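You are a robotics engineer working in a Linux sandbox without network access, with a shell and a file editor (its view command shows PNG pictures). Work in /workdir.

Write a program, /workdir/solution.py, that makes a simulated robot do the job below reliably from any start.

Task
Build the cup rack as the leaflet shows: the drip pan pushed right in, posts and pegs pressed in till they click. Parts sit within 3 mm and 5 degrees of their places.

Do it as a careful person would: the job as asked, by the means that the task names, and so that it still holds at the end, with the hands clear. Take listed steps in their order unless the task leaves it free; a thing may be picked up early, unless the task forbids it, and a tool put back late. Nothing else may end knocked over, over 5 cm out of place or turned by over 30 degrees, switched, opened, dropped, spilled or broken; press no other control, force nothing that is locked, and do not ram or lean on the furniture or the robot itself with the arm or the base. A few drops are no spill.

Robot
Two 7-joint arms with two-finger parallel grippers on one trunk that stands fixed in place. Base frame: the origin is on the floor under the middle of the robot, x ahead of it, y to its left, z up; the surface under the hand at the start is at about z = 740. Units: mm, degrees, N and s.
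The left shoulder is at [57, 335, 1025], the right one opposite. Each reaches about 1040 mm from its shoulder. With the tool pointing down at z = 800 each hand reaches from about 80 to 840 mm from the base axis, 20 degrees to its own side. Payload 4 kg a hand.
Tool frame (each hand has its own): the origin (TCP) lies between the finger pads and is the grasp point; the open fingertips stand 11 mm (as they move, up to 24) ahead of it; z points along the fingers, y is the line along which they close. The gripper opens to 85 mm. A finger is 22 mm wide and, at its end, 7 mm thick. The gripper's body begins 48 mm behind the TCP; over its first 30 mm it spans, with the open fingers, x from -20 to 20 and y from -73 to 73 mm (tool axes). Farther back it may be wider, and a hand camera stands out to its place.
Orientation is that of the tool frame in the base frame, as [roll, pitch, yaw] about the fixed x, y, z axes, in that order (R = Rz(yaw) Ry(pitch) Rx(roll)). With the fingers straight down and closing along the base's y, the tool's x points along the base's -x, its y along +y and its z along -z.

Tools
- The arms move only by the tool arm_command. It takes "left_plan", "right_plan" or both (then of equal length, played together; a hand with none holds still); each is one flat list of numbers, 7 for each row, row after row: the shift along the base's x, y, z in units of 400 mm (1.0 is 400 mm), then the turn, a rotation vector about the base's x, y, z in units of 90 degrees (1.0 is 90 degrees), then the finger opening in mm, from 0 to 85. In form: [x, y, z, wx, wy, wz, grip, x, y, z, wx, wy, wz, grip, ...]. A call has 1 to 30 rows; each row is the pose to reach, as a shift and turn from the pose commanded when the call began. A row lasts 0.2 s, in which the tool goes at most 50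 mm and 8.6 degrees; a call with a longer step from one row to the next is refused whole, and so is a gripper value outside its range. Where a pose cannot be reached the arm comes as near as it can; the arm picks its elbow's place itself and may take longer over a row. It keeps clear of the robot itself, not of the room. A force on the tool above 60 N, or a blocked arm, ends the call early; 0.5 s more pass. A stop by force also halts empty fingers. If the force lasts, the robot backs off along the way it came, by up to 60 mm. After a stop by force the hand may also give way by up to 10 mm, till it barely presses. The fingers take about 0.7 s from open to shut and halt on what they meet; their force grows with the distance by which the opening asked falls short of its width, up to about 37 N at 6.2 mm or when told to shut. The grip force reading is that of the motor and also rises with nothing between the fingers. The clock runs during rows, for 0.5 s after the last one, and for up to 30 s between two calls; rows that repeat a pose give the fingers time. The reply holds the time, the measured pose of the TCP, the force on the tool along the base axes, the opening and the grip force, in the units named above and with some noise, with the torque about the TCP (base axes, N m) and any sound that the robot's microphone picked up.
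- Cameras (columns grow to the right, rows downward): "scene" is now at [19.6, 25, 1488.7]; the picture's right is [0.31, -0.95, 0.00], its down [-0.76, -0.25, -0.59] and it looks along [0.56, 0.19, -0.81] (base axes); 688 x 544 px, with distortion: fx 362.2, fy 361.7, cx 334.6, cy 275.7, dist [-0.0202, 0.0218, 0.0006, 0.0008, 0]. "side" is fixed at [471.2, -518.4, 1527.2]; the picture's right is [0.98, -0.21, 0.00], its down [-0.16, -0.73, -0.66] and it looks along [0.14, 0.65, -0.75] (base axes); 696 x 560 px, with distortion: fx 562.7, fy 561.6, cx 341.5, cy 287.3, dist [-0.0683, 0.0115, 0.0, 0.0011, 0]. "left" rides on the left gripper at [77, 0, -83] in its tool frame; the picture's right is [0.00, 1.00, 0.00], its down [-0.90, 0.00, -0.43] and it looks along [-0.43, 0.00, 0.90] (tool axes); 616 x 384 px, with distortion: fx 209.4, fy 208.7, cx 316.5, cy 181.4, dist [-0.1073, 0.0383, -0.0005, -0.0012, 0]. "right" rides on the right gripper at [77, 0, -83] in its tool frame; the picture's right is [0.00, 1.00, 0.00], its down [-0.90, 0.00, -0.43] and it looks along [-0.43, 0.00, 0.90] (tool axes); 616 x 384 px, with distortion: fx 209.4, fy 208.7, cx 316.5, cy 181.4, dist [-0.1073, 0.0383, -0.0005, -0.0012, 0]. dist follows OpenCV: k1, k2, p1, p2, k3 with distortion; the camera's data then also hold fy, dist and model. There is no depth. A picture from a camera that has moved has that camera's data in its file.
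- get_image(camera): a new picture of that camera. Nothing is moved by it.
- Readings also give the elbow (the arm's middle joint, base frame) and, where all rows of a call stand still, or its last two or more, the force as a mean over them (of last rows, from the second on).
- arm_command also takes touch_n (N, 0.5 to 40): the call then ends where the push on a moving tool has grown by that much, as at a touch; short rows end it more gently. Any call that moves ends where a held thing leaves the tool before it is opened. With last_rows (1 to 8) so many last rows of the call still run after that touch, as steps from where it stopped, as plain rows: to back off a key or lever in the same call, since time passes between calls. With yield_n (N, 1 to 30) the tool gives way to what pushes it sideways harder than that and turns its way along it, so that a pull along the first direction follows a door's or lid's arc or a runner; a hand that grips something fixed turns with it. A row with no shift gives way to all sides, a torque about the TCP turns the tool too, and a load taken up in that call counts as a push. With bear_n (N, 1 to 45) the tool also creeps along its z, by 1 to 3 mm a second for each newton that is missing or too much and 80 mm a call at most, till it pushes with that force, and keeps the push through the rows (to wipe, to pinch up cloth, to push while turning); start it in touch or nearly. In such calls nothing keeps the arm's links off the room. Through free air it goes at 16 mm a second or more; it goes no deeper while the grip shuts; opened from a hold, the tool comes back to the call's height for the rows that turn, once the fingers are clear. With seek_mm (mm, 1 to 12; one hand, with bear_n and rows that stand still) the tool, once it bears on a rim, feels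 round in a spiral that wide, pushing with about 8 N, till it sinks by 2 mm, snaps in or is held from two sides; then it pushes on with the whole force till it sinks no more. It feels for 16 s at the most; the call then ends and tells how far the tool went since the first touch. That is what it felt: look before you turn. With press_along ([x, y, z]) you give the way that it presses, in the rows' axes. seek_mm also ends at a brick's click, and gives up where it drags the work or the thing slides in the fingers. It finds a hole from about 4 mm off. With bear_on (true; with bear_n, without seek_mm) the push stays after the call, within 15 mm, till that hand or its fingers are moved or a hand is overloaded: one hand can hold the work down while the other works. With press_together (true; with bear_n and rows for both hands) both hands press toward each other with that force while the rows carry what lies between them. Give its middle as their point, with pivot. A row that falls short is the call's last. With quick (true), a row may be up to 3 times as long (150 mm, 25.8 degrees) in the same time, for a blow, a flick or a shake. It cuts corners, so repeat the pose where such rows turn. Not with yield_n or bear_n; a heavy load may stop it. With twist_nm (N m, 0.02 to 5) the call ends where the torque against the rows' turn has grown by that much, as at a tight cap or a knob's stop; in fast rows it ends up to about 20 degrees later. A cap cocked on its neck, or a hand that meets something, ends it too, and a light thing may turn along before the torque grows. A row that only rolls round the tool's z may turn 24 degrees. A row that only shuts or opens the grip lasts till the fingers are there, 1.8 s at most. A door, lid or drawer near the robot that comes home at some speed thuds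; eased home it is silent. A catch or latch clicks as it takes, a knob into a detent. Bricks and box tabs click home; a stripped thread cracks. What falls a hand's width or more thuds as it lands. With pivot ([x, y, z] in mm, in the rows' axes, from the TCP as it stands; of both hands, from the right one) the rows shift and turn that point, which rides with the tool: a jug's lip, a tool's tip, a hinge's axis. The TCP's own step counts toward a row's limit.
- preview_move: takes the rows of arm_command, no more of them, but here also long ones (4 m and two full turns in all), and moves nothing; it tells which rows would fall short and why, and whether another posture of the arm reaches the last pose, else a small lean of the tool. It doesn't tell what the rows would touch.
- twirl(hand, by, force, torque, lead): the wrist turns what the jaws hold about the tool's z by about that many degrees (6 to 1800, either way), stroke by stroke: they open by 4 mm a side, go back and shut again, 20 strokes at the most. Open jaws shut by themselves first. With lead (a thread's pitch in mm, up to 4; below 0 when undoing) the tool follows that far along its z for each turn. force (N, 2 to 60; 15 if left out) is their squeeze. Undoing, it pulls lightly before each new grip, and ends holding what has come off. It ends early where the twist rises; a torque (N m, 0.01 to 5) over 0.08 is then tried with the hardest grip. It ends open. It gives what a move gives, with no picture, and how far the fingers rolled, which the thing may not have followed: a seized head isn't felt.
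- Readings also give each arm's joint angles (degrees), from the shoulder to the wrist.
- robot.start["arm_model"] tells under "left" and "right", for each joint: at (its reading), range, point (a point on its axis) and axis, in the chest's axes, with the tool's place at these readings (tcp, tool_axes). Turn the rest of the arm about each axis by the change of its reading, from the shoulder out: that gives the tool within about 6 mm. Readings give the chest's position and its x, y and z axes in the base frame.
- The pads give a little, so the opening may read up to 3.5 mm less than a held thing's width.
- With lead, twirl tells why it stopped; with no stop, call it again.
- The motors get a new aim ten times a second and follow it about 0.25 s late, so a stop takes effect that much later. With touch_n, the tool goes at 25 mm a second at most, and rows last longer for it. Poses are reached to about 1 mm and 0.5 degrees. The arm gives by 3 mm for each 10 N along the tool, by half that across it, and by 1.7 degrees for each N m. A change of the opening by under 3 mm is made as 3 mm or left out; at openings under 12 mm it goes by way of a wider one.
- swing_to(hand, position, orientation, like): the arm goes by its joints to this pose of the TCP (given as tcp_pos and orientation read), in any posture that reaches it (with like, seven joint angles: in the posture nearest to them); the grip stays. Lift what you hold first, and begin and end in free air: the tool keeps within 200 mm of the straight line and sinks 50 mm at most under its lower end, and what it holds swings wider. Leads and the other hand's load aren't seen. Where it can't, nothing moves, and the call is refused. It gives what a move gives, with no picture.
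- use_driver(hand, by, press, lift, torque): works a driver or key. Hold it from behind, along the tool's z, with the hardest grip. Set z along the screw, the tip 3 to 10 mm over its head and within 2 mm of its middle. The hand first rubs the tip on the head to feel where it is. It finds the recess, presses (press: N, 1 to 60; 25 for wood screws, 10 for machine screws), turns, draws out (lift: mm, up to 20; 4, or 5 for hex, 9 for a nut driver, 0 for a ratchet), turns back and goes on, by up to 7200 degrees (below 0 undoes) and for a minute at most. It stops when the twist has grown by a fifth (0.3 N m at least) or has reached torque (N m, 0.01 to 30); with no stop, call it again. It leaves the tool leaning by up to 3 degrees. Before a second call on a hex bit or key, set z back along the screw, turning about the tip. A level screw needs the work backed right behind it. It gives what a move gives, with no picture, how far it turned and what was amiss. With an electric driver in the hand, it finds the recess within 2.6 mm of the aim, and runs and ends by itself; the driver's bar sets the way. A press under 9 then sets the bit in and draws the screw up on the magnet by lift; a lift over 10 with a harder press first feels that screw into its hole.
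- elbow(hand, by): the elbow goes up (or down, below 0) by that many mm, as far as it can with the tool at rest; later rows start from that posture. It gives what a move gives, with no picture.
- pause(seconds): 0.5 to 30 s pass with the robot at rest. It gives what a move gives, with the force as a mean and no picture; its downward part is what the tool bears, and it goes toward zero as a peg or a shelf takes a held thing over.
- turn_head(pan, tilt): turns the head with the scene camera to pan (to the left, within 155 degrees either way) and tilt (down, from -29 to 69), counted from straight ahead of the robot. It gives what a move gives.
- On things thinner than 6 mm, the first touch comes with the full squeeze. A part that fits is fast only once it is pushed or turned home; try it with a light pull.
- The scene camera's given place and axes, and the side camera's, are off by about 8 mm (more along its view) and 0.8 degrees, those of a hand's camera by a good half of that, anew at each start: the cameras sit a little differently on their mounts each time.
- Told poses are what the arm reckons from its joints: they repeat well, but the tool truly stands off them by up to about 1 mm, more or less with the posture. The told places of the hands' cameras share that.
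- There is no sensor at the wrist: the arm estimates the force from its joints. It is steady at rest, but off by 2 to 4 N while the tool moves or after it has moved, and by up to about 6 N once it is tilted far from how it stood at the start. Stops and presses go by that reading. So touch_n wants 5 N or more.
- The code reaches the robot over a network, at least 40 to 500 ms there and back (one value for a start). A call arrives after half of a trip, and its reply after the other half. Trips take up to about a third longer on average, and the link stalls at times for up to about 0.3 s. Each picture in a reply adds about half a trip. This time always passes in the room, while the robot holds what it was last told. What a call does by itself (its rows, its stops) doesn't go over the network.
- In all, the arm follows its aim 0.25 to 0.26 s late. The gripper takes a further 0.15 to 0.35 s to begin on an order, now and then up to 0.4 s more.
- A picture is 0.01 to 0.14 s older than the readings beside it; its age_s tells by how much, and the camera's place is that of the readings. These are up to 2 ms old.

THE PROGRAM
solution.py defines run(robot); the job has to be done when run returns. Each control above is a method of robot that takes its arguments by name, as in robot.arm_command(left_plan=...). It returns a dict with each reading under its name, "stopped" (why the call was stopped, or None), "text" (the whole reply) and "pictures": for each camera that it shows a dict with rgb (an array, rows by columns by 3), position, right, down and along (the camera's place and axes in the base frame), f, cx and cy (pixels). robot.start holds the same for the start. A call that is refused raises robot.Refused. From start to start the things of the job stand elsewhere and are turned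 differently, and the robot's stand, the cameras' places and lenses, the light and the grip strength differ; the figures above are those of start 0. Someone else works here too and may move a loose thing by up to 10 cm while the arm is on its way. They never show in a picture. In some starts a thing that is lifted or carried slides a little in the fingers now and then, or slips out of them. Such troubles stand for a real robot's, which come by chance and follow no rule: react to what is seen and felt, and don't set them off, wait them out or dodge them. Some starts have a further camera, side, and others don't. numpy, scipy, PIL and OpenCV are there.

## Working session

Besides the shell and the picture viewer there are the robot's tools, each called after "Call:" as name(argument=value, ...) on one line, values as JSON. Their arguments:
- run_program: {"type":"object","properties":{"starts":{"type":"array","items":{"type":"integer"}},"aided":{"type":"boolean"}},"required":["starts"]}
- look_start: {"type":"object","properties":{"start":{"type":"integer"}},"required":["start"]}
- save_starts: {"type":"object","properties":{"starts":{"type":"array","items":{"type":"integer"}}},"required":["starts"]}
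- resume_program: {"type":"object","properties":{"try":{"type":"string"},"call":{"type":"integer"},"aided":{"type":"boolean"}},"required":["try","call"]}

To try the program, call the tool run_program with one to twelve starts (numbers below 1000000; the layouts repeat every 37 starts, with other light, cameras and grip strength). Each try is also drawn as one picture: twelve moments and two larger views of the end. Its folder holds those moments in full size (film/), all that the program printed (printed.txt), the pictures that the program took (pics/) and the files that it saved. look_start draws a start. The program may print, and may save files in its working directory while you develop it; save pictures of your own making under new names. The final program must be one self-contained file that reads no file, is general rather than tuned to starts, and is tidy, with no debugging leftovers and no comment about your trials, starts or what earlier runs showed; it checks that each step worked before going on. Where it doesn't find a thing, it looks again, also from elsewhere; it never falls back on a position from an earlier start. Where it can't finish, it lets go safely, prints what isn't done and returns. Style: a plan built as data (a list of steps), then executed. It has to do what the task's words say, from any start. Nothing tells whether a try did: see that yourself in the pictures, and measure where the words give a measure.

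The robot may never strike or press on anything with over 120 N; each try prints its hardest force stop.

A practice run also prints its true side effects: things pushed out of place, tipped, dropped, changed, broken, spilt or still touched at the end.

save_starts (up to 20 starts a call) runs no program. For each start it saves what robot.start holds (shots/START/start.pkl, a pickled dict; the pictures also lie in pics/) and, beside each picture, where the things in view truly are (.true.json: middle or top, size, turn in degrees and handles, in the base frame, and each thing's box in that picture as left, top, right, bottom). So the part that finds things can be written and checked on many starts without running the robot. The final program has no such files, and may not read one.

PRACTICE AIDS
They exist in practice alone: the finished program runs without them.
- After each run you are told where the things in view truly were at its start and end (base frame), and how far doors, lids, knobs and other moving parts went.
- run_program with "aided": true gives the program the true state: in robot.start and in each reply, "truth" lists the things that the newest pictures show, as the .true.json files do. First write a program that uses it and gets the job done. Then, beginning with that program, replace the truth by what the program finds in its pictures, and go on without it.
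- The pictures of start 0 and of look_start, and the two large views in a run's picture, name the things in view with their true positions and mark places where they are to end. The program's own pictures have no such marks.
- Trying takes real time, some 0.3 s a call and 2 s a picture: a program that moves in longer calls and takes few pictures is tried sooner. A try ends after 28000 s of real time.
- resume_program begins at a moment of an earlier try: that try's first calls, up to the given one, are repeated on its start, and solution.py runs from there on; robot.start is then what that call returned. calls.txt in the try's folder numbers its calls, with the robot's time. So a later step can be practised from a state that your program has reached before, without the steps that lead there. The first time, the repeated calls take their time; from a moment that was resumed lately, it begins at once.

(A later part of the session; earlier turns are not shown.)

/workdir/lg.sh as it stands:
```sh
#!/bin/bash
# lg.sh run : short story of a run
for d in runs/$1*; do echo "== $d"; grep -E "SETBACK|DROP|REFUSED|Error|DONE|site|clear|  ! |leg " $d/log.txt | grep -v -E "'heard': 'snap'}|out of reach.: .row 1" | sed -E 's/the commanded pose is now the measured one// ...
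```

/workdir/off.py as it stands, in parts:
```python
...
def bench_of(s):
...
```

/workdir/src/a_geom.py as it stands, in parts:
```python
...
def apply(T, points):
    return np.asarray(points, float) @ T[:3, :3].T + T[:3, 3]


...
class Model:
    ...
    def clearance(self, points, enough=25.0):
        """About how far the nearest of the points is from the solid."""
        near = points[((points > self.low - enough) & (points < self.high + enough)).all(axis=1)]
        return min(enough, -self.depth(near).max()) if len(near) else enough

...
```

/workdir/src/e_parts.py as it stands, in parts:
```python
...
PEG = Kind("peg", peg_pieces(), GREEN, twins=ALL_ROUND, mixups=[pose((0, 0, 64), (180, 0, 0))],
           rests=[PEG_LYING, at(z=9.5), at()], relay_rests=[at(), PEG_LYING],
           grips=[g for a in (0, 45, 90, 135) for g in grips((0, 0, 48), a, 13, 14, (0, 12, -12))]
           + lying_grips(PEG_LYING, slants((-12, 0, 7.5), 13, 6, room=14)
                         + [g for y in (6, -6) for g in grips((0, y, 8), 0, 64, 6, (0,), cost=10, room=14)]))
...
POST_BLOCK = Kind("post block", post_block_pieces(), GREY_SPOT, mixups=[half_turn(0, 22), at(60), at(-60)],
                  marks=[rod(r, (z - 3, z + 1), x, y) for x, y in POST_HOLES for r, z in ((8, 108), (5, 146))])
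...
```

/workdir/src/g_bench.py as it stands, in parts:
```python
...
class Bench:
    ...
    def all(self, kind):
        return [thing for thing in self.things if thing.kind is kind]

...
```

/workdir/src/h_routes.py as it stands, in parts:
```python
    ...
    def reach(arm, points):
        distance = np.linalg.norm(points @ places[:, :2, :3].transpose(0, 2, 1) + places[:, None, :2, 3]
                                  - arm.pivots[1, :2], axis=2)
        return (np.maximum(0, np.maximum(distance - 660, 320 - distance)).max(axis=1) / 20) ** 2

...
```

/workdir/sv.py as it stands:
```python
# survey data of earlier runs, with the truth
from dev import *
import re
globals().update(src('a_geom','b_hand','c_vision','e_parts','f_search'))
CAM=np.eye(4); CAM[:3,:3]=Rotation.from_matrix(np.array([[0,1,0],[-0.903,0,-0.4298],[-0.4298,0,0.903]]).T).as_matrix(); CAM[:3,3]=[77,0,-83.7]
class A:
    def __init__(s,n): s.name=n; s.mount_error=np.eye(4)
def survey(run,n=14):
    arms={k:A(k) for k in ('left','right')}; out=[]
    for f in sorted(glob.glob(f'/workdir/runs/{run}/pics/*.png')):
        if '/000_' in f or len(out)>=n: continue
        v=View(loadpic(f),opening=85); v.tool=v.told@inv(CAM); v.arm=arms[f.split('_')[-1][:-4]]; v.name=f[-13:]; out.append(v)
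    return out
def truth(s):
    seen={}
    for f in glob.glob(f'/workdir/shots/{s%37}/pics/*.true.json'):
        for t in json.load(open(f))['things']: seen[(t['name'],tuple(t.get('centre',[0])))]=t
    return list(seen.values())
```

Call:
run_program(starts=[4,5,9,12], aided=true)

```text
start 4: the program ran to its end; ended at 866 s after 470 calls; force stops 0; side effects: none; picture: runs/012_start4/film.png
truly, at the start (base frame, mm): cup rack base middle [699.0, 129.0, 768.0], turned -92.0 degrees; drip pan middle [782.0, -171.0, 755.0], turned -89.0 degrees; saucer comb middle [867.0, 525.0, 763.0], turned -119.0 degrees; chopstick holder middle [841.0, -312.0, 780.0], turned -83.0 degrees; divider middle [575.0, 40.0, 789.0], turned -93.0 degrees; upper tier middle [643.0, 445.0, 752.0], turned 91.0 degrees; carrying bar middle [485.0, 311.0, 757.0], turned -34.0 degrees; carrying bar middle [521.0, 143.0, 757.0], turned -114.0 degrees; rack post middle [641.0, -100.0, 816.0], turned 90.0 degrees; rack post middle [641.0, -160.0, 816.0], turned 90.0 degrees; rack post middle [641.0, -220.0, 816.0], turned 90.0 degrees; rack post middle [641.0, -280.0, 816.0], turned 90.0 degrees; cup peg middle [505.0, -153.0, 748.0], turned 118.0 degrees; cup peg middle [555.0, -266.0, 748.0], turned -157.0 degrees; cup peg middle [539.0, -331.0, 748.0], turned -67.0 degrees; post block middle [619.0, -190.0, 752.0], turned -90.0 degrees
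truly, at the end (base frame, mm): cup rack base middle [463.0, -83.0, 768.0], turned -129.0 degrees; drip pan middle [452.0, -73.0, 759.0], turned -129.0 degrees; saucer comb middle [463.0, -82.0, 791.0], turned 51.0 degrees; chopstick holder middle [388.0, -175.0, 785.0], turned -129.0 degrees; divider middle [385.0, -179.0, 794.0], turned 51.0 degrees; upper tier middle [464.0, -83.0, 893.0], turned -129.0 degrees; carrying bar middle [532.0, 0.0, 922.0], turned 51.0 degrees; carrying bar middle [396.0, -166.0, 922.0], turned 51.0 degrees; rack post middle [440.0, -203.0, 848.0], turned 50.0 degrees; rack post middle [577.0, -36.0, 848.0], turned 62.0 degrees; rack post middle [350.0, -130.0, 848.0], turned 50.0 degrees; rack post middle [487.0, 38.0, 848.0], turned 51.0 degrees; cup peg middle [426.0, -130.0, 919.0], turned -141.0 degrees; cup peg middle [502.0, -37.0, 919.0], turned -4.0 degrees; cup peg middle [464.0, -83.0, 919.0], turned -133.0 degrees; sealing ring middle [594.0, -545.0, 754.0], turned 90.0 degrees

start 5: the program ran to its end; ended at 805 s after 450 calls; force stops 0; side effects: none; picture: runs/012_start5/film.png
truly, at the start (base frame, mm): cup rack base middle [513.0, 169.0, 768.0], turned 4.0 degrees; drip pan middle [724.0, -165.0, 755.0], turned -90.0 degrees; saucer comb middle [877.0, 392.0, 763.0], turned 176.0 degrees; chopstick holder middle [756.0, -312.0, 780.0], turned -85.0 degrees; divider middle [573.0, 3.0, 789.0], turned -78.0 degrees; upper tier middle [509.0, 520.0, 752.0], turned 117.0 degrees; carrying bar middle [733.0, 96.0, 757.0], turned 23.0 degrees; carrying bar middle [691.0, -30.0, 757.0], turned 105.0 degrees; rack post middle [591.0, -100.0, 816.0], turned 90.0 degrees; rack post middle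 [591.0, -160.0, 816.0], turned 90.0 degrees; rack post middle [591.0, -220.0, 816.0], turned 90.0 degrees; rack post middle [591.0, -280.0, 816.0], turned 90.0 degrees; cup peg middle [503.0, -138.0, 748.0], turned 172.0 degrees; cup peg middle [458.0, -203.0, 748.0], turned -147.0 degrees; cup peg middle [452.0, -259.0, 748.0], turned -162.0 degrees; post block middle [569.0, -190.0, 752.0], turned -90.0 degrees
truly, at the end (base frame, mm): cup rack base middle [446.0, 59.0, 768.0], turned -131.0 degrees; drip pan middle [435.0, 69.0, 759.0], turned -131.0 degrees; saucer comb middle [446.0, 60.0, 791.0], turned 49.0 degrees; chopstick holder middle [367.0, -31.0, 785.0], turned -131.0 degrees; divider middle [365.0, -35.0, 794.0], turned -131.0 degrees; upper tier middle [447.0, 58.0, 893.0], turned -131.0 degrees; carrying bar middle [518.0, 139.0, 922.0], turned -131.0 degrees; carrying bar middle [375.0, -23.0, 922.0], turned -131.0 degrees; rack post middle [418.0, -61.0, 848.0], turned 48.0 degrees; rack post middle [561.0, 101.0, 848.0], turned 49.0 degrees; rack post middle [331.0, 16.0, 848.0], turned 49.0 degrees; rack post middle [474.0, 178.0, 848.0], turned 49.0 degrees; cup peg middle [487.0, 103.0, 919.0], turned -121.0 degrees; cup peg middle [447.0, 58.0, 919.0], turned -135.0 degrees; cup peg middle [407.0, 13.0, 919.0], turned -119.0 degrees; sealing ring middle [544.0, -545.0, 754.0], turned 90.0 degrees

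start 9: the program ran to its end; ended at 800 s after 434 calls; force stops 0; side effects: none; picture: runs/012_start9/film.png
truly, at the start (base frame, mm): cup rack base middle [594.0, 253.0, 768.0], turned -2.0 degrees; drip pan middle [724.0, -65.0, 755.0], turned -90.0 degrees; saucer comb middle [838.0, 529.0, 763.0], turned -103.0 degrees; chopstick holder middle [813.0, -198.0, 780.0], turned -94.0 degrees; divider middle [453.0, 128.0, 789.0], turned -117.0 degrees; upper tier middle [522.0, 518.0, 752.0], turned -72.0 degrees; carrying bar middle [763.0, 332.0, 757.0], turned 179.0 degrees; carrying bar middle [744.0, 156.0, 757.0], turned -179.0 degrees; rack post middle [607.0, 2.0, 816.0], turned 91.0 degrees; rack post middle [608.0, -58.0, 816.0], turned 91.0 degrees; rack post middle [610.0, -118.0, 816.0], turned 91.0 degrees; rack post middle [611.0, -178.0, 816.0], turned 91.0 degrees; cup peg middle [506.0, -57.0, 748.0], turned 153.0 degrees; cup peg middle [467.0, -127.0, 748.0], turned 172.0 degrees; cup peg middle [555.0, -216.0, 748.0], turned -138.0 degrees; post block middle [587.0, -89.0, 752.0], turned -89.0 degrees
truly, at the end (base frame, mm): cup rack base middle [361.0, -16.0, 768.0], turned -1.0 degrees; drip pan middle [360.0, -32.0, 759.0], turned -1.0 degrees; saucer comb middle [361.0, -18.0, 791.0], turned -1.0 degrees; chopstick holder middle [481.0, -18.0, 785.0], turned -1.0 degrees; divider middle [484.0, -19.0, 794.0], turned 179.0 degrees; upper tier middle [362.0, -17.0, 893.0], turned 179.0 degrees; carrying bar middle [254.0, -15.0, 922.0], turned 179.0 degrees; carrying bar middle [470.0, -18.0, 922.0], turned 179.0 degrees; rack post middle [470.0, 40.0, 848.0], turned 179.0 degrees; rack post middle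 [254.0, 43.0, 848.0], turned 179.0 degrees; rack post middle [469.0, -76.0, 848.0], turned 180.0 degrees; rack post middle [253.0, -73.0, 848.0], turned 179.0 degrees; cup peg middle [422.0, -18.0, 919.0], turned -14.0 degrees; cup peg middle [362.0, -17.0, 919.0], turned -12.0 degrees; cup peg middle [302.0, -16.0, 919.0], turned -11.0 degrees; sealing ring middle [544.0, -445.0, 754.0], turned 90.0 degrees

start 12: the program ran to its end; ended at 797 s after 373 calls; force stops 0; side effects: none; picture: runs/012_start12/film.png
truly, at the start (base frame, mm): cup rack base middle [576.0, 195.0, 768.0], turned -14.0 degrees; drip pan middle [724.0, -115.0, 755.0], turned -90.0 degrees; saucer comb middle [833.0, 546.0, 763.0], turned -95.0 degrees; chopstick holder middle [760.0, -250.0, 780.0], turned -94.0 degrees; divider middle [549.0, 46.0, 789.0], turned -107.0 degrees; upper tier middle [539.0, 450.0, 752.0], turned -57.0 degrees; carrying bar middle [749.0, 276.0, 757.0], turned 177.0 degrees; carrying bar middle [752.0, 74.0, 757.0], turned 176.0 degrees; rack post middle [596.0, -88.0, 816.0], turned 94.0 degrees; rack post middle [600.0, -148.0, 816.0], turned 94.0 degrees; rack post middle [603.0, -208.0, 816.0], turned 94.0 degrees; rack post middle [607.0, -267.0, 816.0], turned 94.0 degrees; cup peg middle [480.0, 6.0, 748.0], turned -103.0 degrees; cup peg middle [484.0, -104.0, 748.0], turned 162.0 degrees; cup peg middle [500.0, -206.0, 748.0], turned 179.0 degrees; post block middle [580.0, -179.0, 752.0], turned -86.0 degrees
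truly, at the end (base frame, mm): cup rack base middle [298.0, 161.0, 768.0], turned 91.0 degrees; drip pan middle [313.0, 161.0, 759.0], turned 91.0 degrees; saucer comb middle [299.0, 161.0, 791.0], turned 91.0 degrees; chopstick holder middle [298.0, 281.0, 785.0], turned 91.0 degrees; divider middle [298.0, 285.0, 794.0], turned -89.0 degrees; upper tier middle [298.0, 160.0, 893.0], turned -89.0 degrees; carrying bar middle [749.0, 276.0, 757.0], turned 177.0 degrees; carrying bar middle [752.0, 74.0, 757.0], turned 176.0 degrees; rack post middle [239.0, 268.0, 848.0], turned -89.0 degrees; rack post middle [241.0, 52.0, 848.0], turned -89.0 degrees; rack post middle [355.0, 270.0, 848.0], turned -89.0 degrees; rack post middle [357.0, 54.0, 848.0], turned -90.0 degrees; cup peg middle [480.0, 6.0, 748.0], turned -103.0 degrees; cup peg middle [484.0, -104.0, 748.0], turned 162.0 degrees; cup peg middle [407.0, 164.0, 772.0], turned -113.0 degrees; sealing ring middle [544.0, -495.0, 754.0], turned 90.0 degrees
Not done: peg
Not done: peg
Not done: peg
Not done: carrying bar
Not done: carrying bar
```

```bash
cd /workdir && ./lg.sh 012 150 | cut -c1-400; grep -h "DONE" runs/012_start[459]/log.txt | grep -E "peg|bar|pan|holder|comb" | cut -c1-170
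```

```text
== runs/012_start12
#21 28s site 22.60 [300.0 160.0] 90.00
#33 73s ! (right hand): touch 
base . #37 81s ! None {'right hand out of reach, approached as far as the arm can': 'row 1'}
#41 94s SETBACK the drip pan is not where it was
. #77 172s ! (left hand): touch 
. #81 179s ! None {'left hand out of reach, approached as far as the arm can': 'row 1'}
#92 200s ! None {'left hand out of reach, approached as far as the arm can': 'row 1'}
drip . #109 237s ! None {'left hand out of reach, approached as far as the arm can': 'row 1'}
#116 253s ! (left hand): touch 
saucer . #127 278s ! (right hand): the held thing left the tool; 
#127 278s DROP chopstick holder [760.3 -250.4 775.4] [760.0 -250.3 740.0]
#127 278s SETBACK the chopstick holder has slipped out of the fingers
. chopstick . divider . #188 392s SETBACK there is no way to bring the post to its place
. post . #231 483s ! None {'right hand out of reach, approached as far as the arm can': 'row 1'}
post . #259 546s ! None {'right hand out of reach, approached as far as the arm can': 'row 1'}
post . #271 572s ! None {'right hand out of reach, approached as far as the arm can': 'row 1'}
post . #290 610s ! None {'right hand out of reach, approached as far as the arm can': 'row 1'}
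#292 617s ! None {'left hand out of reach, approached as far as the arm can': 'row 1'}
upper . . #332 711s SETBACK the peg is not in the fingers as it should be
#333 713s ! (right hand): the held thing left the tool; 
#333 713s DROP peg [469.4 100.1 775.0] [470.0 100.8 740.0]
#333 713s SETBACK the peg has slipped out of the fingers
. #360 767s ! None {'right hand out of reach, approached as far as the arm can': 'row 1'}
#369 786s ! None {'right hand out of reach, approached as far as the arm can': 'row 1'}
#370 788s ! (right hand): the held thing left the tool; {'heard': 'thud'}
#370 788s DROP peg [390.1 176.3 932.8] [470.6 101.0 740.0]
#370 788s SETBACK the peg has slipped out of the fingers

== runs/012_start4
#21 21s site 33.75 [460.0 -80.0] -130.00
#21 21s clear peg 90.00
#22 38s ! None {'left hand out of reach, approached as far as the arm can': 'row 1'}
#34 62s ! (right hand): touch 
#38 67s ! None {'right hand out of reach, approached as far as the arm can': 'row 1'}
#47 86s SETBACK the base is not in the fingers as it should be
#48 88s ! None {'left hand out of reach, approached as far as the arm can': 'row 1'}
#53 96s ! None {'left hand out of reach, approached as far as the arm can': 'row 1'}
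#76 128s site 15.94 [460.0 -80.0] -130.00
#77 135s ! None {'right hand out of reach, approached as far as the arm can': 'row 1'}
base . drip . #112 204s ! None {'left hand out of reach, approached as far as the arm can': 'row 1'}
saucer . #132 244s ! None {'right hand out of reach, approached as far as the arm can': 'row 9 (row 9: joint 4 at its end (1 is at the shoulder); short by 20.0
#133 246s ! None {'right hand out of reach, approached as far as the arm can': 'row 1 (row 1: joint 4 at its end (1 is at the shoulder); short by 40.0
#134 246s REFUSED swing_to it found no way there; nothing moved
#135 247s ! None {'right hand out of reach, approached as far as the arm can': 'row 1 (row 1: joint 4 at its end (1 is at the shoulder); short by 44.0
#135 247s SETBACK the right hand does not get to its place
. #159 284s ! None {'right hand out of reach, approached as far as the arm can': 'row 9 (row 9: joint 4 at its end (1 is at the shoulder); short by 25.0
#160 286s ! None {'right hand out of reach, approached as far as the arm can': 'row 1 (row 1: joint 4 at its end (1 is at the shoulder); short by 44.0
#161 286s REFUSED swing_to it found no way there; nothing moved
#171 301s ! (right hand): touch 
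#174 303s ! (right hand): touch 
#175 317s ! (right hand): it sank and bears again, or is held from two sides; {'the right tool went since the first touch': [-2.9, -4.6, -46.5]}
chopstick . #180 326s ! None {'left hand out of reach, approached as far as the arm can': 'row 1'}
divider . #198 361s ! None {'right hand out of reach, approached as far as the arm can': 'row 1'}
post . post . #245 430s ! (right hand): touch 
post . post . #268 469s ! None {'left hand out of reach, approached as far as the arm can': 'row 1'}
#278 485s ! None {'left hand out of reach, approached as far as the arm can': 'row 1'}
upper . #289 513s ! None {'right hand out of reach, approached as far as the arm can': 'row 1'}
#297 527s ! None {'right hand out of reach, approached as far as the arm can': 'row 1'}
. #304 542s ! None {'right hand out of reach, approached as far as the arm can': 'row 1'}
#306 548s ! None {'left hand out of reach, approached as far as the arm can': 'row 1'}
#319 568s ! (left hand): touch 
peg . . #354 642s ! (left hand): touch 
#355 660s ! None {'the left tool went since the first touch': [-0.3, -0.3, -2.3]}
peg . #361 675s ! None {'right hand out of reach, approached as far as the arm can': 'row 1'}
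#369 687s ! None {'right hand out of reach, approached as far as the arm can': 'row 1'}
. . #402 750s ! (left hand): touch 
peg . carrying . carrying #465 852s ! None {'left hand out of reach, approached as far as the arm can': 'row 1'}
#468 860s ! None {'right hand out of reach, approached as far as the arm can': 'row 1'}

== runs/012_start5
#21 20s site 10.86 [440.0 60.0] -130.00
base . #47 85s ! (right hand): touch 
. drip . #78 141s ! None {'left hand out of reach, approached as far as the arm can': 'row 1'}
saucer . #88 158s ! None {'right hand out of reach, approached as far as the arm can': 'row 1'}
chopstick . divider . post . post . #159 273s ! None {'right hand out of reach, approached as far as the arm can': 'row 1'}
post . post . upper . #222 389s ! None {'right hand out of reach, approached as far as the arm can': 'row 24 (row 24: the arm would meet the other arm; short by 33.0 mm and
#223 390s ! None {'right hand out of reach, approached as far as the arm can': 'row 1 (row 1: the arm would meet the other arm; short by 33.0 mm and 0
#225 393s ! None {'right hand out of reach, approached as far as the arm can': 'row 2 (row 2: the arm would meet the other arm; short by 35.0 mm and 0
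#225 393s SETBACK the right hand does not get to its place
. #253 449s ! None {'left hand out of reach, approached as far as the arm can': 'row 1'}
#264 471s ! None {'right hand out of reach, approached as far as the arm can': 'row 1'}
. #279 503s ! None {'left hand out of reach, approached as far as the arm can': 'row 1'}
#285 512s ! (left hand): touch 
peg . #298 544s ! None {'right hand out of reach, approached as far as the arm can': 'row 1'}
#301 550s ! (right hand): touch 
. #313 575s ! None {'left hand out of reach, approached as far as the arm can': 'row 1'}
#319 584s ! (left hand): touch 
peg . #325 599s ! None {'right hand out of reach, approached as far as the arm can': 'row 1'}
. #341 630s ! None {'right hand out of reach, approached as far as the arm can': 'row 1'}
#355 656s ! (left hand): touch 
peg . #368 678s ! None {'right hand out of reach, approached as far as the arm can': 'row 1'}
carrying . #379 695s ! None {'right hand out of reach, approached as far as the arm can': 'row 1'}
#382 703s SETBACK the carrying bar is not where it was
. #405 733s ! None {'right hand out of reach, approached as far as the arm can': 'row 1'}
#408 742s ! None {'left hand out of reach, approached as far as the arm can': 'row 1'}
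carrying 
== runs/012_start9
#21 22s site 62.55 [360.0 -20.0] 0.00
#21 22s clear peg 90.00
#37 68s clear peg 95.10
#54 106s ! None {'left hand out of reach, approached as far as the arm can': 'row 1'}
base . #77 143s ! (left hand): touch 
. #81 148s ! None {'left hand out of reach, approached as far as the arm can': 'row 1'}
#90 166s ! None {'left hand out of reach, approached as far as the arm can': 'row 1'}
drip . saucer . chopstick . #136 249s ! None {'right hand out of reach, approached as far as the arm can': 'row 1'}
divider . #154 280s ! None {'left hand out of reach, approached as far as the arm can': 'row 1'}
post . #173 312s ! None {'left hand out of reach, approached as far as the arm can': 'row 1'}
post . post . #218 386s ! None {'right hand out of reach, approached as far as the arm can': 'row 1'}
post . upper . #248 449s ! None {'right hand out of reach, approached as far as the arm can': 'row 1'}
. #275 502s ! (left hand): touch 
peg . . . #320 599s ! (left hand): touch 
peg . . . #362 686s ! None {'left hand out of reach, approached as far as the arm can': 'row 1'}
#368 695s ! (left hand): touch 
peg . carrying . carrying #430 787s ! None {'left hand out of reach, approached as far as the arm can': 'row 1'}

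#110 195s    DONE drip pan true-est [0.5 1.0 0.0] tilt 0/0.0 yaw -0.5 | host true-est [0.2 0.3 0.0] tilt 0/0.0 yaw -0.5
#130 236s    DONE saucer comb true-est [0.0 1.2 0.0] tilt 0/0.0 yaw -0.5 | host true-est [0.0 0.2 0.0] tilt 0/0.0 yaw -0.5
#178 320s    DONE chopstick holder true-est [0.1 -0.3 -0.0] tilt 2/2.2 yaw 0.4 | host true-est [0.7 -1.1 0.0] tilt 0/0.0 yaw 0.2
#323 574s    DONE peg true-est [0.6 -0.6 1.0] tilt 1/0.5 | host true-est [0.6 -0.3 -0.1] tilt 0/0.5 yaw 0.2
#359 665s    DONE peg true-est [0.0 0.5 0.4] tilt 0/0.3 | host true-est [0.0 0.3 -0.1] tilt 0/0.3 yaw 0.3
#406 755s    DONE peg true-est [0.7 -0.4 0.3] tilt 0/0.2 | host true-est [0.7 -0.0 -0.2] tilt 0/0.2 yaw 0.3
#425 791s    DONE carrying bar true-est [1.1 0.5 0.4] tilt 0/0.4 yaw 0.3 | host true-est [0.6 -0.2 -0.2] tilt 0/0.4 yaw 0.3
#443 822s    DONE carrying bar true-est [0.2 -0.5 0.2] tilt 0/0.3 yaw 0.2 | host true-est [0.5 0.4 -0.2] tilt 0/0.3 yaw 0.2
#67 115s    DONE drip pan true-est [-0.3 0.8 -0.0] tilt 0/0.0 yaw 1.2 | host true-est [0.7 0.4 -0.0] tilt 0/0.0 yaw 1.2
#86 151s    DONE saucer comb true-est [-0.2 0.9 -0.0] tilt 0/0.0 yaw 0.1 | host true-est [-0.2 -0.1 -0.0] tilt 0/0.0 yaw 0.1
#104 179s    DONE chopstick holder true-est [-0.4 1.2 -0.1] tilt 2/1.9 yaw 0.0 | host true-est [-1.3 0.5 -0.0] tilt 0/0.0 yaw -0.1
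#289 518s    DONE peg true-est [0.4 -0.2 0.4] tilt 0/0.2 | host true-est [-0.3 -0.1 0.0] tilt 0/0.2 yaw 0.5
#323 590s    DONE peg true-est [0.3 -0.2 0.5] tilt 1/0.3 | host true-est [0.3 -0.1 0.0] tilt 0/0.3 yaw 0.3
#359 662s    DONE peg true-est [0.3 -0.1 0.7] tilt 1/0.2 | host true-est [-0.1 0.0 0.0] tilt 0/0.2 yaw 0.3
#378 694s    DONE carrying bar true-est [-0.5 -0.6 0.7] tilt 0/0.4 yaw 0.4 | host true-est [-0.1 -0.7 0.0] tilt 0/0.4 yaw 0.4
#425 768s    DONE carrying bar true-est [-0.1 -0.7 0.4] tilt 0/0.4 yaw 0.3 | host true-est [0.1 -0.3 -0.0] tilt 0/0.4 yaw 0.3
#100 183s    DONE drip pan true-est [-0.5 -2.7 -0.0] tilt 0/0.0 yaw 0.3 | host true-est [0.4 -1.3 0.0] tilt 0/0.0 yaw 0.3
#118 219s    DONE saucer comb true-est [0.7 -2.1 0.0] tilt 0/0.0 yaw -0.8 | host true-est [0.7 -1.1 0.0] tilt 0/0.0 yaw 0.2
#135 247s    DONE chopstick holder true-est [-0.1 -0.6 0.1] tilt 2/1.3 yaw 0.2 | host true-est [-1.3 0.4 0.0] tilt 0/0.0 yaw 0.1
#279 508s    DONE peg true-est [0.5 -1.6 0.7] tilt 0/0.4 | host true-est [0.6 -1.2 -0.0] tilt 0/0.4 yaw -0.3
#325 608s    DONE peg true-est [0.4 -1.2 0.5] tilt 0/0.5 | host true-est [0.5 -1.0 0.0] tilt 0/0.5 yaw -0.3
#372 700s    DONE peg true-est [0.6 -0.8 0.1] tilt 0/0.6 | host true-est [0.8 -1.0 0.0] tilt 0/0.6 yaw -0.4
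#390 729s    DONE carrying bar true-est [0.6 1.1 0.5] tilt 0/0.3 yaw -0.2 | host true-est [0.7 0.5 0.0] tilt 0/0.3 yaw -0.2
#408 760s    DONE carrying bar true-est [0.8 -0.7 -0.5] tilt 0/0.6 yaw -0.3 | host true-est [0.9 -1.0 0.0] tilt 0/0.6 yaw -0.3
```

View /workdir/runs/012_start5/film.png

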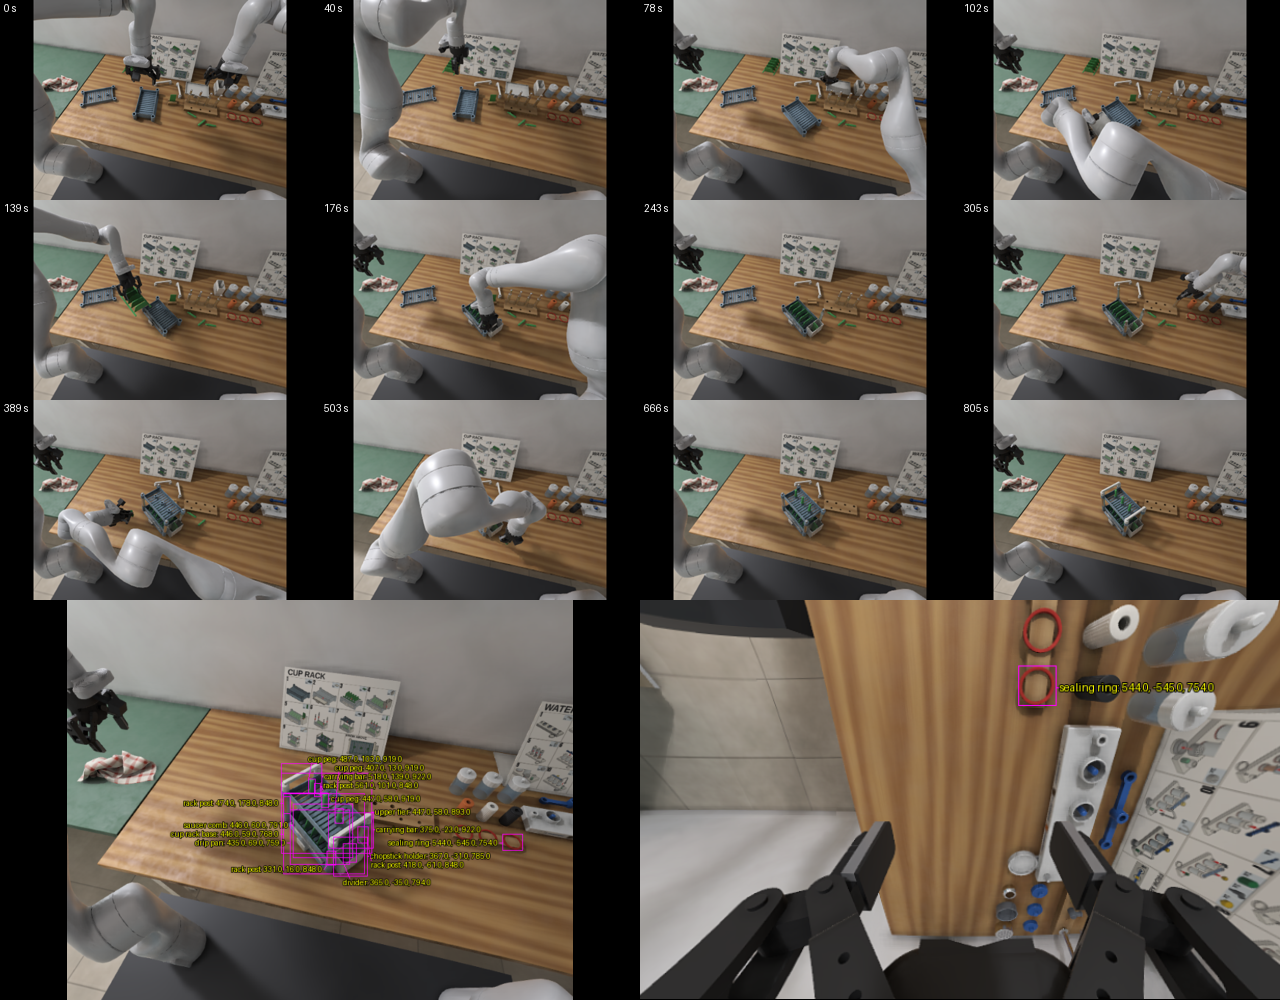

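```bash
cd /workdir && L=runs/012_start12/log.txt; show(){ awk -v a=$2 -v b=$3 '{n=substr($1,2)+0} n>=a&&n<=b' runs/$1/log.txt | grep -v -E "path|elbow|out of reach.: .row 1'|check|found" | cut -c1-${4:-175}; echo; }; show 012_start12 38 41; show 012_start12 122 127; show 012_start12 188 188; show 012_start12 305 333;  show 012_start12 357 371
```

```text
#38 87s travel right [440.0 -620.0 1040.0] (0.77 0.37) [-47.3 24.6 -14.9 77.0 5.9 79.1 122.6]
#40 94s travel left [676.0 -60.7 830.4] (1.26 0.31) [30.7 64.8 14.8 39.8 -29.3 71.0 -106.7]
#41 94s locate drip pan 0.08 [1.3 -2.9 0.0 0.0 0.0 1.6]
#41 94s SETBACK the drip pan is not where it was

#122 270s travel right [718.7 -251.0 884.3] (0.79 0.28) [14.2 58.1 23.2 43.7 -19.8 81.0 -92.2]
#123 270s locate chopstick holder 0.78 [-0.7 -0.1 0.0 -0.0 -0.0 -0.1]
#125 274s lower [-0.2 0.1 0.5] [-0.1 -1.8 2.1]
#126 276s grip 2.90 [-0.2 -1.9 2.3] 36.90
#127 278s   ! stopped in row 3 (right hand): the held thing left the tool; the commanded pose is now the measured one 
#127 278s DROP chopstick holder [760.3 -250.4 775.4] [760.0 -250.3 740.0]
#127 278s SETBACK the chopstick holder has slipped out of the fingers

#188 392s locate chopstick holder 0.72 [0.4 0.1 0.0 -0.0 0.0 -0.2]
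#188 392s   own 0.79 [0.0 -0.3 0.0 0.1 -0.1 0.2]
#188 392s seated 0.80 [0.0 0.0 0.0 -0.3 0.0 0.0]
#188 392s    DONE divider true-est [-1.9 0.1 0.1] tilt 2/1.7 yaw -0.3 | host true-est [-0.9 -0.9 -0.0] tilt 2/1.7 yaw -0.3
#188 392s leg post 1000.00 right [0.0 0.0 131.5] 0.00 0
#188 392s SETBACK there is no way to bring the post to its place

#305 643s lower [0.6 -0.2 -0.7] [-0.8 0.5 -0.2]
#306 646s press 0.70 [0.3 -0.1 -0.7] [-1.9 1.6 8.4] False
#309 650s locate base 0.75 [0.0 -0.4 0.1 0.0 -0.0 0.0]
#309 650s seated 0.80 [-0.1 0.0 0.2 -0.1 0.1 0.0]
#309 650s    DONE upper tier true-est [0.8 -0.5 0.0] tilt 0/0.0 yaw 0.2 | host true-est [0.8 0.5 0.0] tilt 0/0.0 yaw 0.2
#309 650s leg peg 46.14 right [20.0 0.0 62.1] 45.00 None
#310 664s travel left [440.0 620.0 1040.0] (0.42 0.30) [-58.2 27.5 -33.7 76.4 14.8 80.4 115.0]
#312 672s travel right [490.9 -236.5 826.6] (0.89 0.56) [-7.3 41.6 14.3 118.5 -73.9 57.3 -24.1]
#313 672s locate peg 0.63 [-0.0 -1.2 0.0 0.0 -0.0 -0.5]
#315 676s lower [0.0 0.1 0.3] [-0.8 -2.3 -0.2]
#316 678s grip 12.70 [-0.8 -2.3 -0.2] 41.80
#318 680s hold peg 0.50 [-0.0 0.0 -0.0 -0.0 -0.6 -0.0] 0.58 [-0.1 -0.0 -1.9 -0.1 0.9 -0.2] 12.70
#318 680s       true-est [-0.6 0.7 -0.6] tilt 93/93.7
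#320 690s travel right [480.0 82.7 827.1] (1.16 0.18) [10.0 59.7 -21.8 77.3 -35.5 57.7 120.0]
#321 690s hold peg 0.56 [-0.0 0.1 -0.0 -0.0 0.1 -0.0] 0.59 [0.2 0.1 -2.2 -0.3 1.6 -0.3] 12.70
#321 690s       true-est [-0.2 -0.8 -2.1] tilt 1/0.3
#322 693s lower [0.2 -0.5 -1.8] [0.2 -1.5 0.9]
#325 696s locate peg 0.66 [-0.4 2.7 0.0 -0.0 -0.0 -0.0]
#325 696s leg peg 0.00 right [0.0 0.0 58.5] 0.00 0
#326 703s travel right [469.6 102.7 858.5] (0.75 0.38) [58.1 49.2 24.2 68.7 -20.1 65.9 -3.0]
#327 703s locate peg 0.68 [0.5 -1.8 -0.0 -0.0 0.0 0.0]
#329 708s lower [0.8 0.9 1.3] [-2.3 -1.1 -1.3]
#330 710s grip 12.70 [-2.2 -1.0 -1.1] 41.90
#332 711s hold peg 0.32 [0.0 -0.0 0.0 0.0 0.5 -0.0] 0.38 [-1.7 -0.3 0.9 0.4 1.2 -0.0] 10.80
#332 711s       true-est [-1.0 0.2 0.0] tilt 0/0.0
#332 711s SETBACK the peg is not in the fingers as it should be
#333 713s   ! stopped in row 1 (right hand): the held thing left the tool; the commanded pose is now the measured one 
#333 713s travel right [470.0 100.8 834.5] (1.50 0.24) [58.3 50.7 24.5 71.0 -21.4 62.5 -2.2]
#333 713s DROP peg [469.4 100.1 775.0] [470.0 100.8 740.0]
#333 713s SETBACK the peg has slipped out of the fingers

#357 751s leg peg 0.00 right [0.0 0.0 58.5] 0.00 2
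#359 764s travel left [440.0 620.0 1040.0] (0.71 0.28) [-58.4 27.4 -34.1 76.6 15.1 80.4 114.7]
#360 767s   ! None {'right hand out of reach, approached as far as the arm can': 'row 1'}
#362 775s travel right [469.6 101.1 858.5] (0.58 0.47) [31.6 52.6 -32.4 66.7 27.3 68.3 56.7]
#363 775s locate peg 0.63 [1.0 -0.1 -0.0 -0.0 -0.0 0.0]
#365 780s lower [-0.3 0.5 0.1] [-0.7 -1.2 0.2]
#366 781s grip 12.70 [-0.6 -0.4 1.6] 42.00
#368 783s hold peg 0.47 [0.0 0.0 0.0 -0.1 0.1 0.0] 0.61 [2.4 0.4 -0.8 -0.5 -1.9 -0.0] 12.70
#368 783s       true-est [-0.2 -0.2 -0.7] tilt 0/2.2
#368 783s vantage 732.37 763.35
#369 786s   ! None {'right hand out of reach, approached as far as the arm can': 'row 1'}
#370 788s   ! stopped in row 11 (right hand): the held thing left the tool; the commanded pose is now the measured one {'heard': 'thud'}
#370 788s travel right [295.6 222.0 989.1] (103.20 72.86) [57.6 43.5 0.7 51.9 0.3 84.3 -13.6]
#370 788s DROP peg [390.1 176.3 932.8] [470.6 101.0 740.0]
#370 788s SETBACK the peg has slipped out of the fingers
```

```bash
cd /workdir && cat > sh.sh <<'E'
#!/bin/bash
# sh.sh run_folder from to [width] [more filter]
awk -v a=$2 -v b=$3 '{n=substr($1,2)+0} n>=a&&n<=b' runs/$1/log.txt | grep -v -E "path|elbow|out of reach.: .row 1'|${5:-check|found}" | cut -c1-${4:-175}; echo
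E
chmod +x sh.sh; ./sh.sh 012_start4 42 47; ./sh.sh 012_start4 128 133 250; ./sh.sh 012_start4 166 178; ./sh.sh 012_start5 219 223 ; ./sh.sh 012_start5 379 382; cat rf.py
```

```text
#42 79s locate base 0.41 [-0.8 0.4 0.0 -0.0 -0.0 0.4]
#44 83s lower [0.2 0.3 0.2] [-2.2 0.9 0.3]
#45 84s grip 3.00 [-2.9 1.3 0.8] 19.70
#47 86s hold base 0.30 [0.0 0.0 0.0 0.1 0.0 -0.2] 0.33 [-0.9 0.5 -0.0 0.3 0.5 -0.7] 3.00
#47 86s       true-est [-2.2 -65.2 35.0] tilt 1/0.0 yaw 0.3
#47 86s SETBACK the base is not in the fingers as it should be

#130 236s locate base 0.80 [0.0 -0.1 0.1 -0.0 0.0 0.0]
#130 236s seated 0.81 [-0.0 -0.8 0.2 -0.1 0.0 -0.1]
#130 236s    DONE saucer comb true-est [0.0 1.2 0.0] tilt 0/0.0 yaw -0.5 | host true-est [0.0 0.2 0.0] tilt 0/0.0 yaw -0.5
#130 236s leg chopstick holder 27.02 right [3.5 -3.4 80.0] 16.00 0
#131 241s travel left [440.0 620.0 1040.0] (0.59 0.44) [-57.4 26.9 -32.4 76.8 14.2 80.0 115.8]
#132 244s   ! None {'right hand out of reach, approached as far as the arm can': 'row 9 (row 9: joint 4 at its end (1 is at the shoulder); short by 20.0 mm and 2.0 degrees)'}
#132 244s travel right [839.0 -315.5 880.0] (250.10 38.06) [-16.4 67.8 -10.5 2.2 9.5 100.7 59.5]
#133 246s   ! None {'right hand out of reach, approached as far as the arm can': 'row 1 (row 1: joint 4 at its end (1 is at the shoulder); short by 40.0 mm and 1.0 degrees)'}
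#133 246s travel right [839.0 -315.5 880.0] (250.99 38.03) [-16.3 68.0 -10.4 1.2 9.5 101.4 59.6]

#166 293s grip 46.00 [-0.6 0.8 1.2] 23.50
#168 295s hold chopstick holder 0.67 [0.2 0.4 0.0 -0.1 0.9 -0.0] 0.81 [1.2 0.7 -2.4 -0.1 0.6 -0.4] 46.00
#168 295s       true-est [0.1 0.1 0.2] tilt 0/0.4 yaw -0.8
#168 295s vantage 442.79 585.59
#169 299s travel right [381.4 -173.0 874.4] (0.34 0.33) [58.8 20.3 25.7 123.5 10.5 34.4 -83.2]
#170 299s hold chopstick holder 0.82 [-0.0 0.0 -0.0 -0.0 0.1 0.1] 0.83 [-0.0 0.0 -0.2 -0.0 0.2 0.2] 46.00
#170 299s       true-est [1.2 0.9 -0.0] tilt 1/0.3 yaw -0.3
#170 299s locate base 0.77 [-0.1 0.4 0.1 0.0 -0.0 0.0]
#171 301s   ! stopped in row 4 (right hand): touch 
#171 301s lower [-0.7 -0.4 -20.0] [0.2 -0.6 1.7]
#172 301s hold chopstick holder 0.83 [-0.0 -0.0 -0.0 -0.0 0.1 0.0] 0.83 [0.0 -0.0 -0.2 0.0 0.2 0.2] 46.00
#172 301s       true-est [1.3 0.9 0.1] tilt 1/0.6 yaw -0.3
#172 301s locate base 0.80 [-0.2 -0.3 0.0 0.0 -0.0 0.0]
#174 303s   ! stopped in row 2 (right hand): touch 
#174 303s lower [-2.2 -1.1 -42.7] [-0.5 0.3 2.6]
#175 317s   ! stopped in row 3 (right hand): it sank and bears again, or is held from two sides; the commanded pose is now the measured one {'the right tool went since the fir
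#175 317s press -4.20 [0.6 3.4 4.2] [0.0 -1.0 0.9] False
#178 320s locate base 0.76 [0.2 -0.8 0.0 0.0 -0.0 0.4]
#178 320s seated 0.84 [1.1 0.8 0.0 0.3 2.2 -0.2]
#178 320s    DONE chopstick holder true-est [0.1 -0.3 -0.0] tilt 2/2.2 yaw 0.4 | host true-est [0.7 -1.1 0.0] tilt 0/0.0 yaw 0.2
#178 320s leg divider 4.89 left [-5.3 0.0 100.4] 16.00 0

#219 382s grip 12.80 [-0.3 -0.1 0.5] 40.90
#221 383s hold peg 0.54 [0.0 -0.0 0.0 -0.0 0.3 -0.0] 0.55 [1.3 -0.1 -1.5 -0.1 0.1 -0.2] 12.80
#221 383s       true-est [0.4 -2.6 -0.0] tilt 93/92.8
#222 389s   ! None {'right hand out of reach, approached as far as the arm can': 'row 24 (row 24: the arm would meet the other arm; short by 33.0 mm and 0.0 degrees)'}
#222 389s travel right [362.7 230.0 827.1] (33.03 0.25) [86.2 68.4 16.4 43.4 29.7 86.8 -114.3]
#223 390s   ! None {'right hand out of reach, approached as far as the arm can': 'row 1 (row 1: the arm would meet the other arm; short by 33.0 mm and 0.0 degrees)'}
#223 390s travel right [362.7 230.0 827.1] (32.73 0.34) [86.2 68.4 16.4 43.4 29.6 86.8 -114.2]

#379 695s   ! None {'right hand out of reach, approached as far as the arm can': 'row 1'}
#380 699s travel right [440.0 -620.0 1040.0] (0.52 0.42) [-33.8 23.9 5.7 77.1 -2.2 79.4 129.3]
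#381 703s travel left [731.3 100.5 843.6] (1.58 0.58) [17.2 59.1 10.7 49.6 -24.4 64.7 64.2]
#382 703s locate carrying bar 0.13 [-1.0 0.7 -0.0 -0.0 -0.0 -0.2]
#382 703s SETBACK the carrying bar is not where it was

"""rf.py RUN call[,call..] : overlays of the fits made after those calls (red before, yellow after)"""
from dev import *
G=src('a_geom','b_hand','c_vision','d_arm','e_parts','f_search','g_bench'); globals().update(G)
def fits(run):
    f=open(f'runs/{run}/fits.pkl','rb'); out=[]
    while True:
        try: out.append(pickle.load(f))
        except EOFError: return out
def load(run,d):
    pics=[p for p in sorted(glob.glob(f'runs/{run}/pics/*.png'),key=lambda p:int(p.split('/')[-1].split('_')[0])) if '/000_' not in p]
    m=lambda L:[(G[n].model,T) for n,T in L if n]
    vs=[]
    for n,cam,tool,op,ld in d['views']:
        v=View(loadpic(pics[n]),tool,op); v.camera=cam; v.load=m(ld); vs.append(v)
    return m(d['members']),vs,m(d['others'])
def draw(v,members,motion,others,label,size=620):
    uv=[np.vstack([v.project(apply(M@T,v.edge_points(m,M@T,[(a,M@U) for a,U in members if U is not T]+others)[0])) for m,T in members]) for M in (np.eye(4),motion)]
    if not len(uv[1]): return overlay(v.rgb,[],size,label=label,box=[(0,0),(616,384)])
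    return overlay(v.rgb,uv,size,25,label,cols=((0,0,255),(0,255,255)))
if __name__=='__main__':
    run=sys.argv[1]; calls=list(map(int,sys.argv[2].split(','))); ims=[]
    for d in fits(run):
        if d['call'] in calls:
            me,vs,ot=load(run,d); ims.append(draw(vs[-1],me,d['motion'],ot,f"#{d['call']} {d['members'][0][0]} {d['score']:.2f}",int(sys.argv[3]) if len(sys.argv)>3 else 500))
    cv2.imwrite('v/a.png',tile(ims,3 if len(ims)>4 else 2))
```

```bash
cd /workdir && cat off.py | head -50; python3 - <<'E'
from t12 import *
for k in range(37):
    b=bench_of(k); blk=b.all(POST_BLOCK)[0]
    out=[]
    for p in b.all(PEG):
        others=[t for t in b.things if t is not p]
        pts=apply(p.pose,PEG.model.skin)
        d=[(t.kind.model.clearance(apply(inv(t.pose),pts),40),t.kind.name) for t in others]
        dmin=min(d)
        if dmin[0]<14:
            L=inv(blk.pose)@p.pose; c=apply(L,[0,0,32])
            out.append(f"{dmin[1]} {dmin[0]:.0f} at {c[:2].round()} ang {np.degrees(np.arctan2(L[1,2],L[0,2])):.0f}")
    if out: print(k,out)
E
```

```text
"""offline planning on benches made from the truth"""
from sv import *
import time
G=src('a_geom','b_hand','c_vision','d_arm','e_parts','f_search','g_bench','h_routes'); globals().update(G)
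NAMES={'cup rack base':BASE,'upper tier':TIER,'drip pan':PAN,'chopstick holder':HOLDER,'saucer comb':COMB,'carrying bar':BAR}
KINDS={k.name:k for k in (BASE,PAN,COMB,HOLDER,DIVIDER,POST,TIER,PEG,BAR,POST_BLOCK,DIVIDER_BLOCK)}
class R: pass
def arms_of(s):
    r=R(); r.start=pickle.load(open(f'shots/{s}/start.pkl','rb')); return [Arm(r,n) for n in ('left','right')]
def bench_of(s):
    b=Bench()
    if os.path.exists(f'benches/{s}.pkl'):
        ths,b.top,b.clutter=pickle.load(open(f'benches/{s}.pkl','rb'))
        b.things=[Thing(KINDS[n],T) for n,T,h in ths]
        for t,(n,T,h) in zip(b.things,ths): t.host=b.things[h] if h is not None else None
        b.clutter=leaning_sheets(b.clutter,b.top)
        return b
    b.top[:30]=False; b.top[:,-12:]=False
    tr=truth(s); posts=[t for t in tr if t['name']=='rack post']
    for t in tr:
        c=t.get('centre'); 
        if t['name'] in NAMES:
            k=NAMES[t['name']]; b.things.append(Thing(k,at(c[0],c[1],740,t['yaw'])))
        if t['name']=='divider': b.things+=b.unpack(DIVIDER,at(c[0],c[1],744,t['yaw']))
        if t['name']=='cup peg': b.things.append(Thing(PEG,at(c[0],c[1],740,t['yaw']+90)@PEG.rests[0 if t['tilt'] else 1]))
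    c=np.mean([t['centre'] for t in posts],0); b.things+=b.unpack(POST_BLOCK,at(c[0],c[1],740,posts[0]['yaw']+180)@at(0,-22))
    b.clutter[215:]=280
    return b
if __name__=='__main__':
    ims=[]
    for s in range(37):
        b=bench_of(s); arms=arms_of(s); t=time.time(); sites=rack_sites(b,arms); 
        print(s,[(round(c),*P[:2,3].round().astype(int).tolist(),round(yaw_of(P))) for c,P in sites[:1]],end=' ')
        im=np.zeros((*GRID_SIZE,3),np.uint8); im[b.top]=60; h=b.heights(); im[h>0]=np.clip(110+h[h>0]/2,0,255)[:,None]
        if sites:
            P=sites[0][1]
            for m,T,c in ((BASE.model,P,(255,0,0)),(HOLDER.model,P@HOLDER_SEAT,(255,0,255)),(PAN.model,P@pose(PAN_WAY)@PAN_SEAT,(0,200,255))):
                f=footprint(m,T); im[f]=im[f]//2+np.array(c)//2
        im=im[::-1,::-1][10:,:320].copy(); cv2.putText(im,str(s),(3,14),0,.5,(0,255,255),2); ims.append(im)
    cv2.imwrite('v/a.png',tile(ims,6))
0 ['peg 14 at [-67. -97.] ang 66']
2 ['post block -10 at [  0. -24.] ang -143']
3 ['post block 8 at [-33. -62.] ang -10', 'post block -10 at [  0. -24.] ang -136']
4 ['peg 11 at [142. -80.] ang -52', 'peg 8 at [ 76. -65.] ang 7']
5 ['peg 8 at [  13. -111.] ang -131', 'post block 8 at [-52. -67.] ang -23', 'peg 11 at [  69. -117.] ang 2']
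6 ['post block -4 at [-91. -51.] ang 14', 'peg 12 at [ -19. -106.] ang 57']
8 ['post block 5 at [110. -79.] ang -85']
9 ['peg 14 at [-33. -80.] ang 152', 'post block 2 at [127. -34.] ang -139']
10 ['peg 13 at [-129. -122.] ang 56', 'peg 12 at [-80. -95.] ang 65']
11 ['post block 2 at [-51. -56.] ang 169', 'post block 9 at [ 59. -83.] ang 105']
13 ['post block 0 at [  5. -55.] ang -164']
14 ['post block 11 at [-98. -85.] ang 90', 'peg -0 at [  6. -58.] ang -159', 'peg 1 at [ 51. -63.] ang -171']
15 ['post block -10 at [  0. -24.] ang 0']
16 ['post block 5 at [-18. -58.] ang 170', 'post block 13 at [139. -48.] ang -140']
17 ['peg 2 at [  4. -71.] ang -39', 'peg 2 at [ 51. -60.] ang -162']
19 ['post block 12 at [  3. -79.] ang -137']
20 ['peg 2 at [ -27. -122.] ang 155', 'peg 1 at [  27. -107.] ang -123']
21 ['post block -1 at [ 80. -73.] ang -99']
22 ['post block -10 at [  0. -24.] ang 0']
23 ['post block -10 at [ -0. -24.] ang 0', 'post block 4 at [137. -13.] ang 48']
24 ['post block -10 at [-60. -24.] ang 0']
25 ['peg 8 at [  24. -130.] ang 148', 'peg 11 at [ 49. -91.] ang -155']
26 ['post block 7 at [-75. -59.] ang -176']
27 ['peg 5 at [ -38. -107.] ang -78', 'peg 5 at [-10. -62.] ang -176']
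28 ['post block 6 at [ 18. -58.] ang -175', 'post block 1 at [124. -29.] ang -125']
29 ['post block -4 at [-10. -62.] ang 142']
30 ['divider block 13 at [-165.  -93.] ang 46', 'chopstick holder 6 at [-45. -88.] ang -81', 'post block -10 at [ 61. -24.] ang 0']
31 ['divider block 2 at [-155. -108.] ang 122']
32 ['peg 13 at [-131. -120.] ang -128', 'peg 12 at [ -85. -101.] ang 114', 'post block 13 at [ 29. -82.] ang 132']
33 ['post block -0 at [ -6. -59.] ang 158']
34 ['post block -10 at [  0. -24.] ang 0']
35 ['post block 9 at [-60. -79.] ang 51', 'post block 1 at [ 42. -56.] ang 166']
36 ['post block 3 at [ -2. -76.] ang 115', 'post block -4 at [ 66. -58.] ang -149']
```

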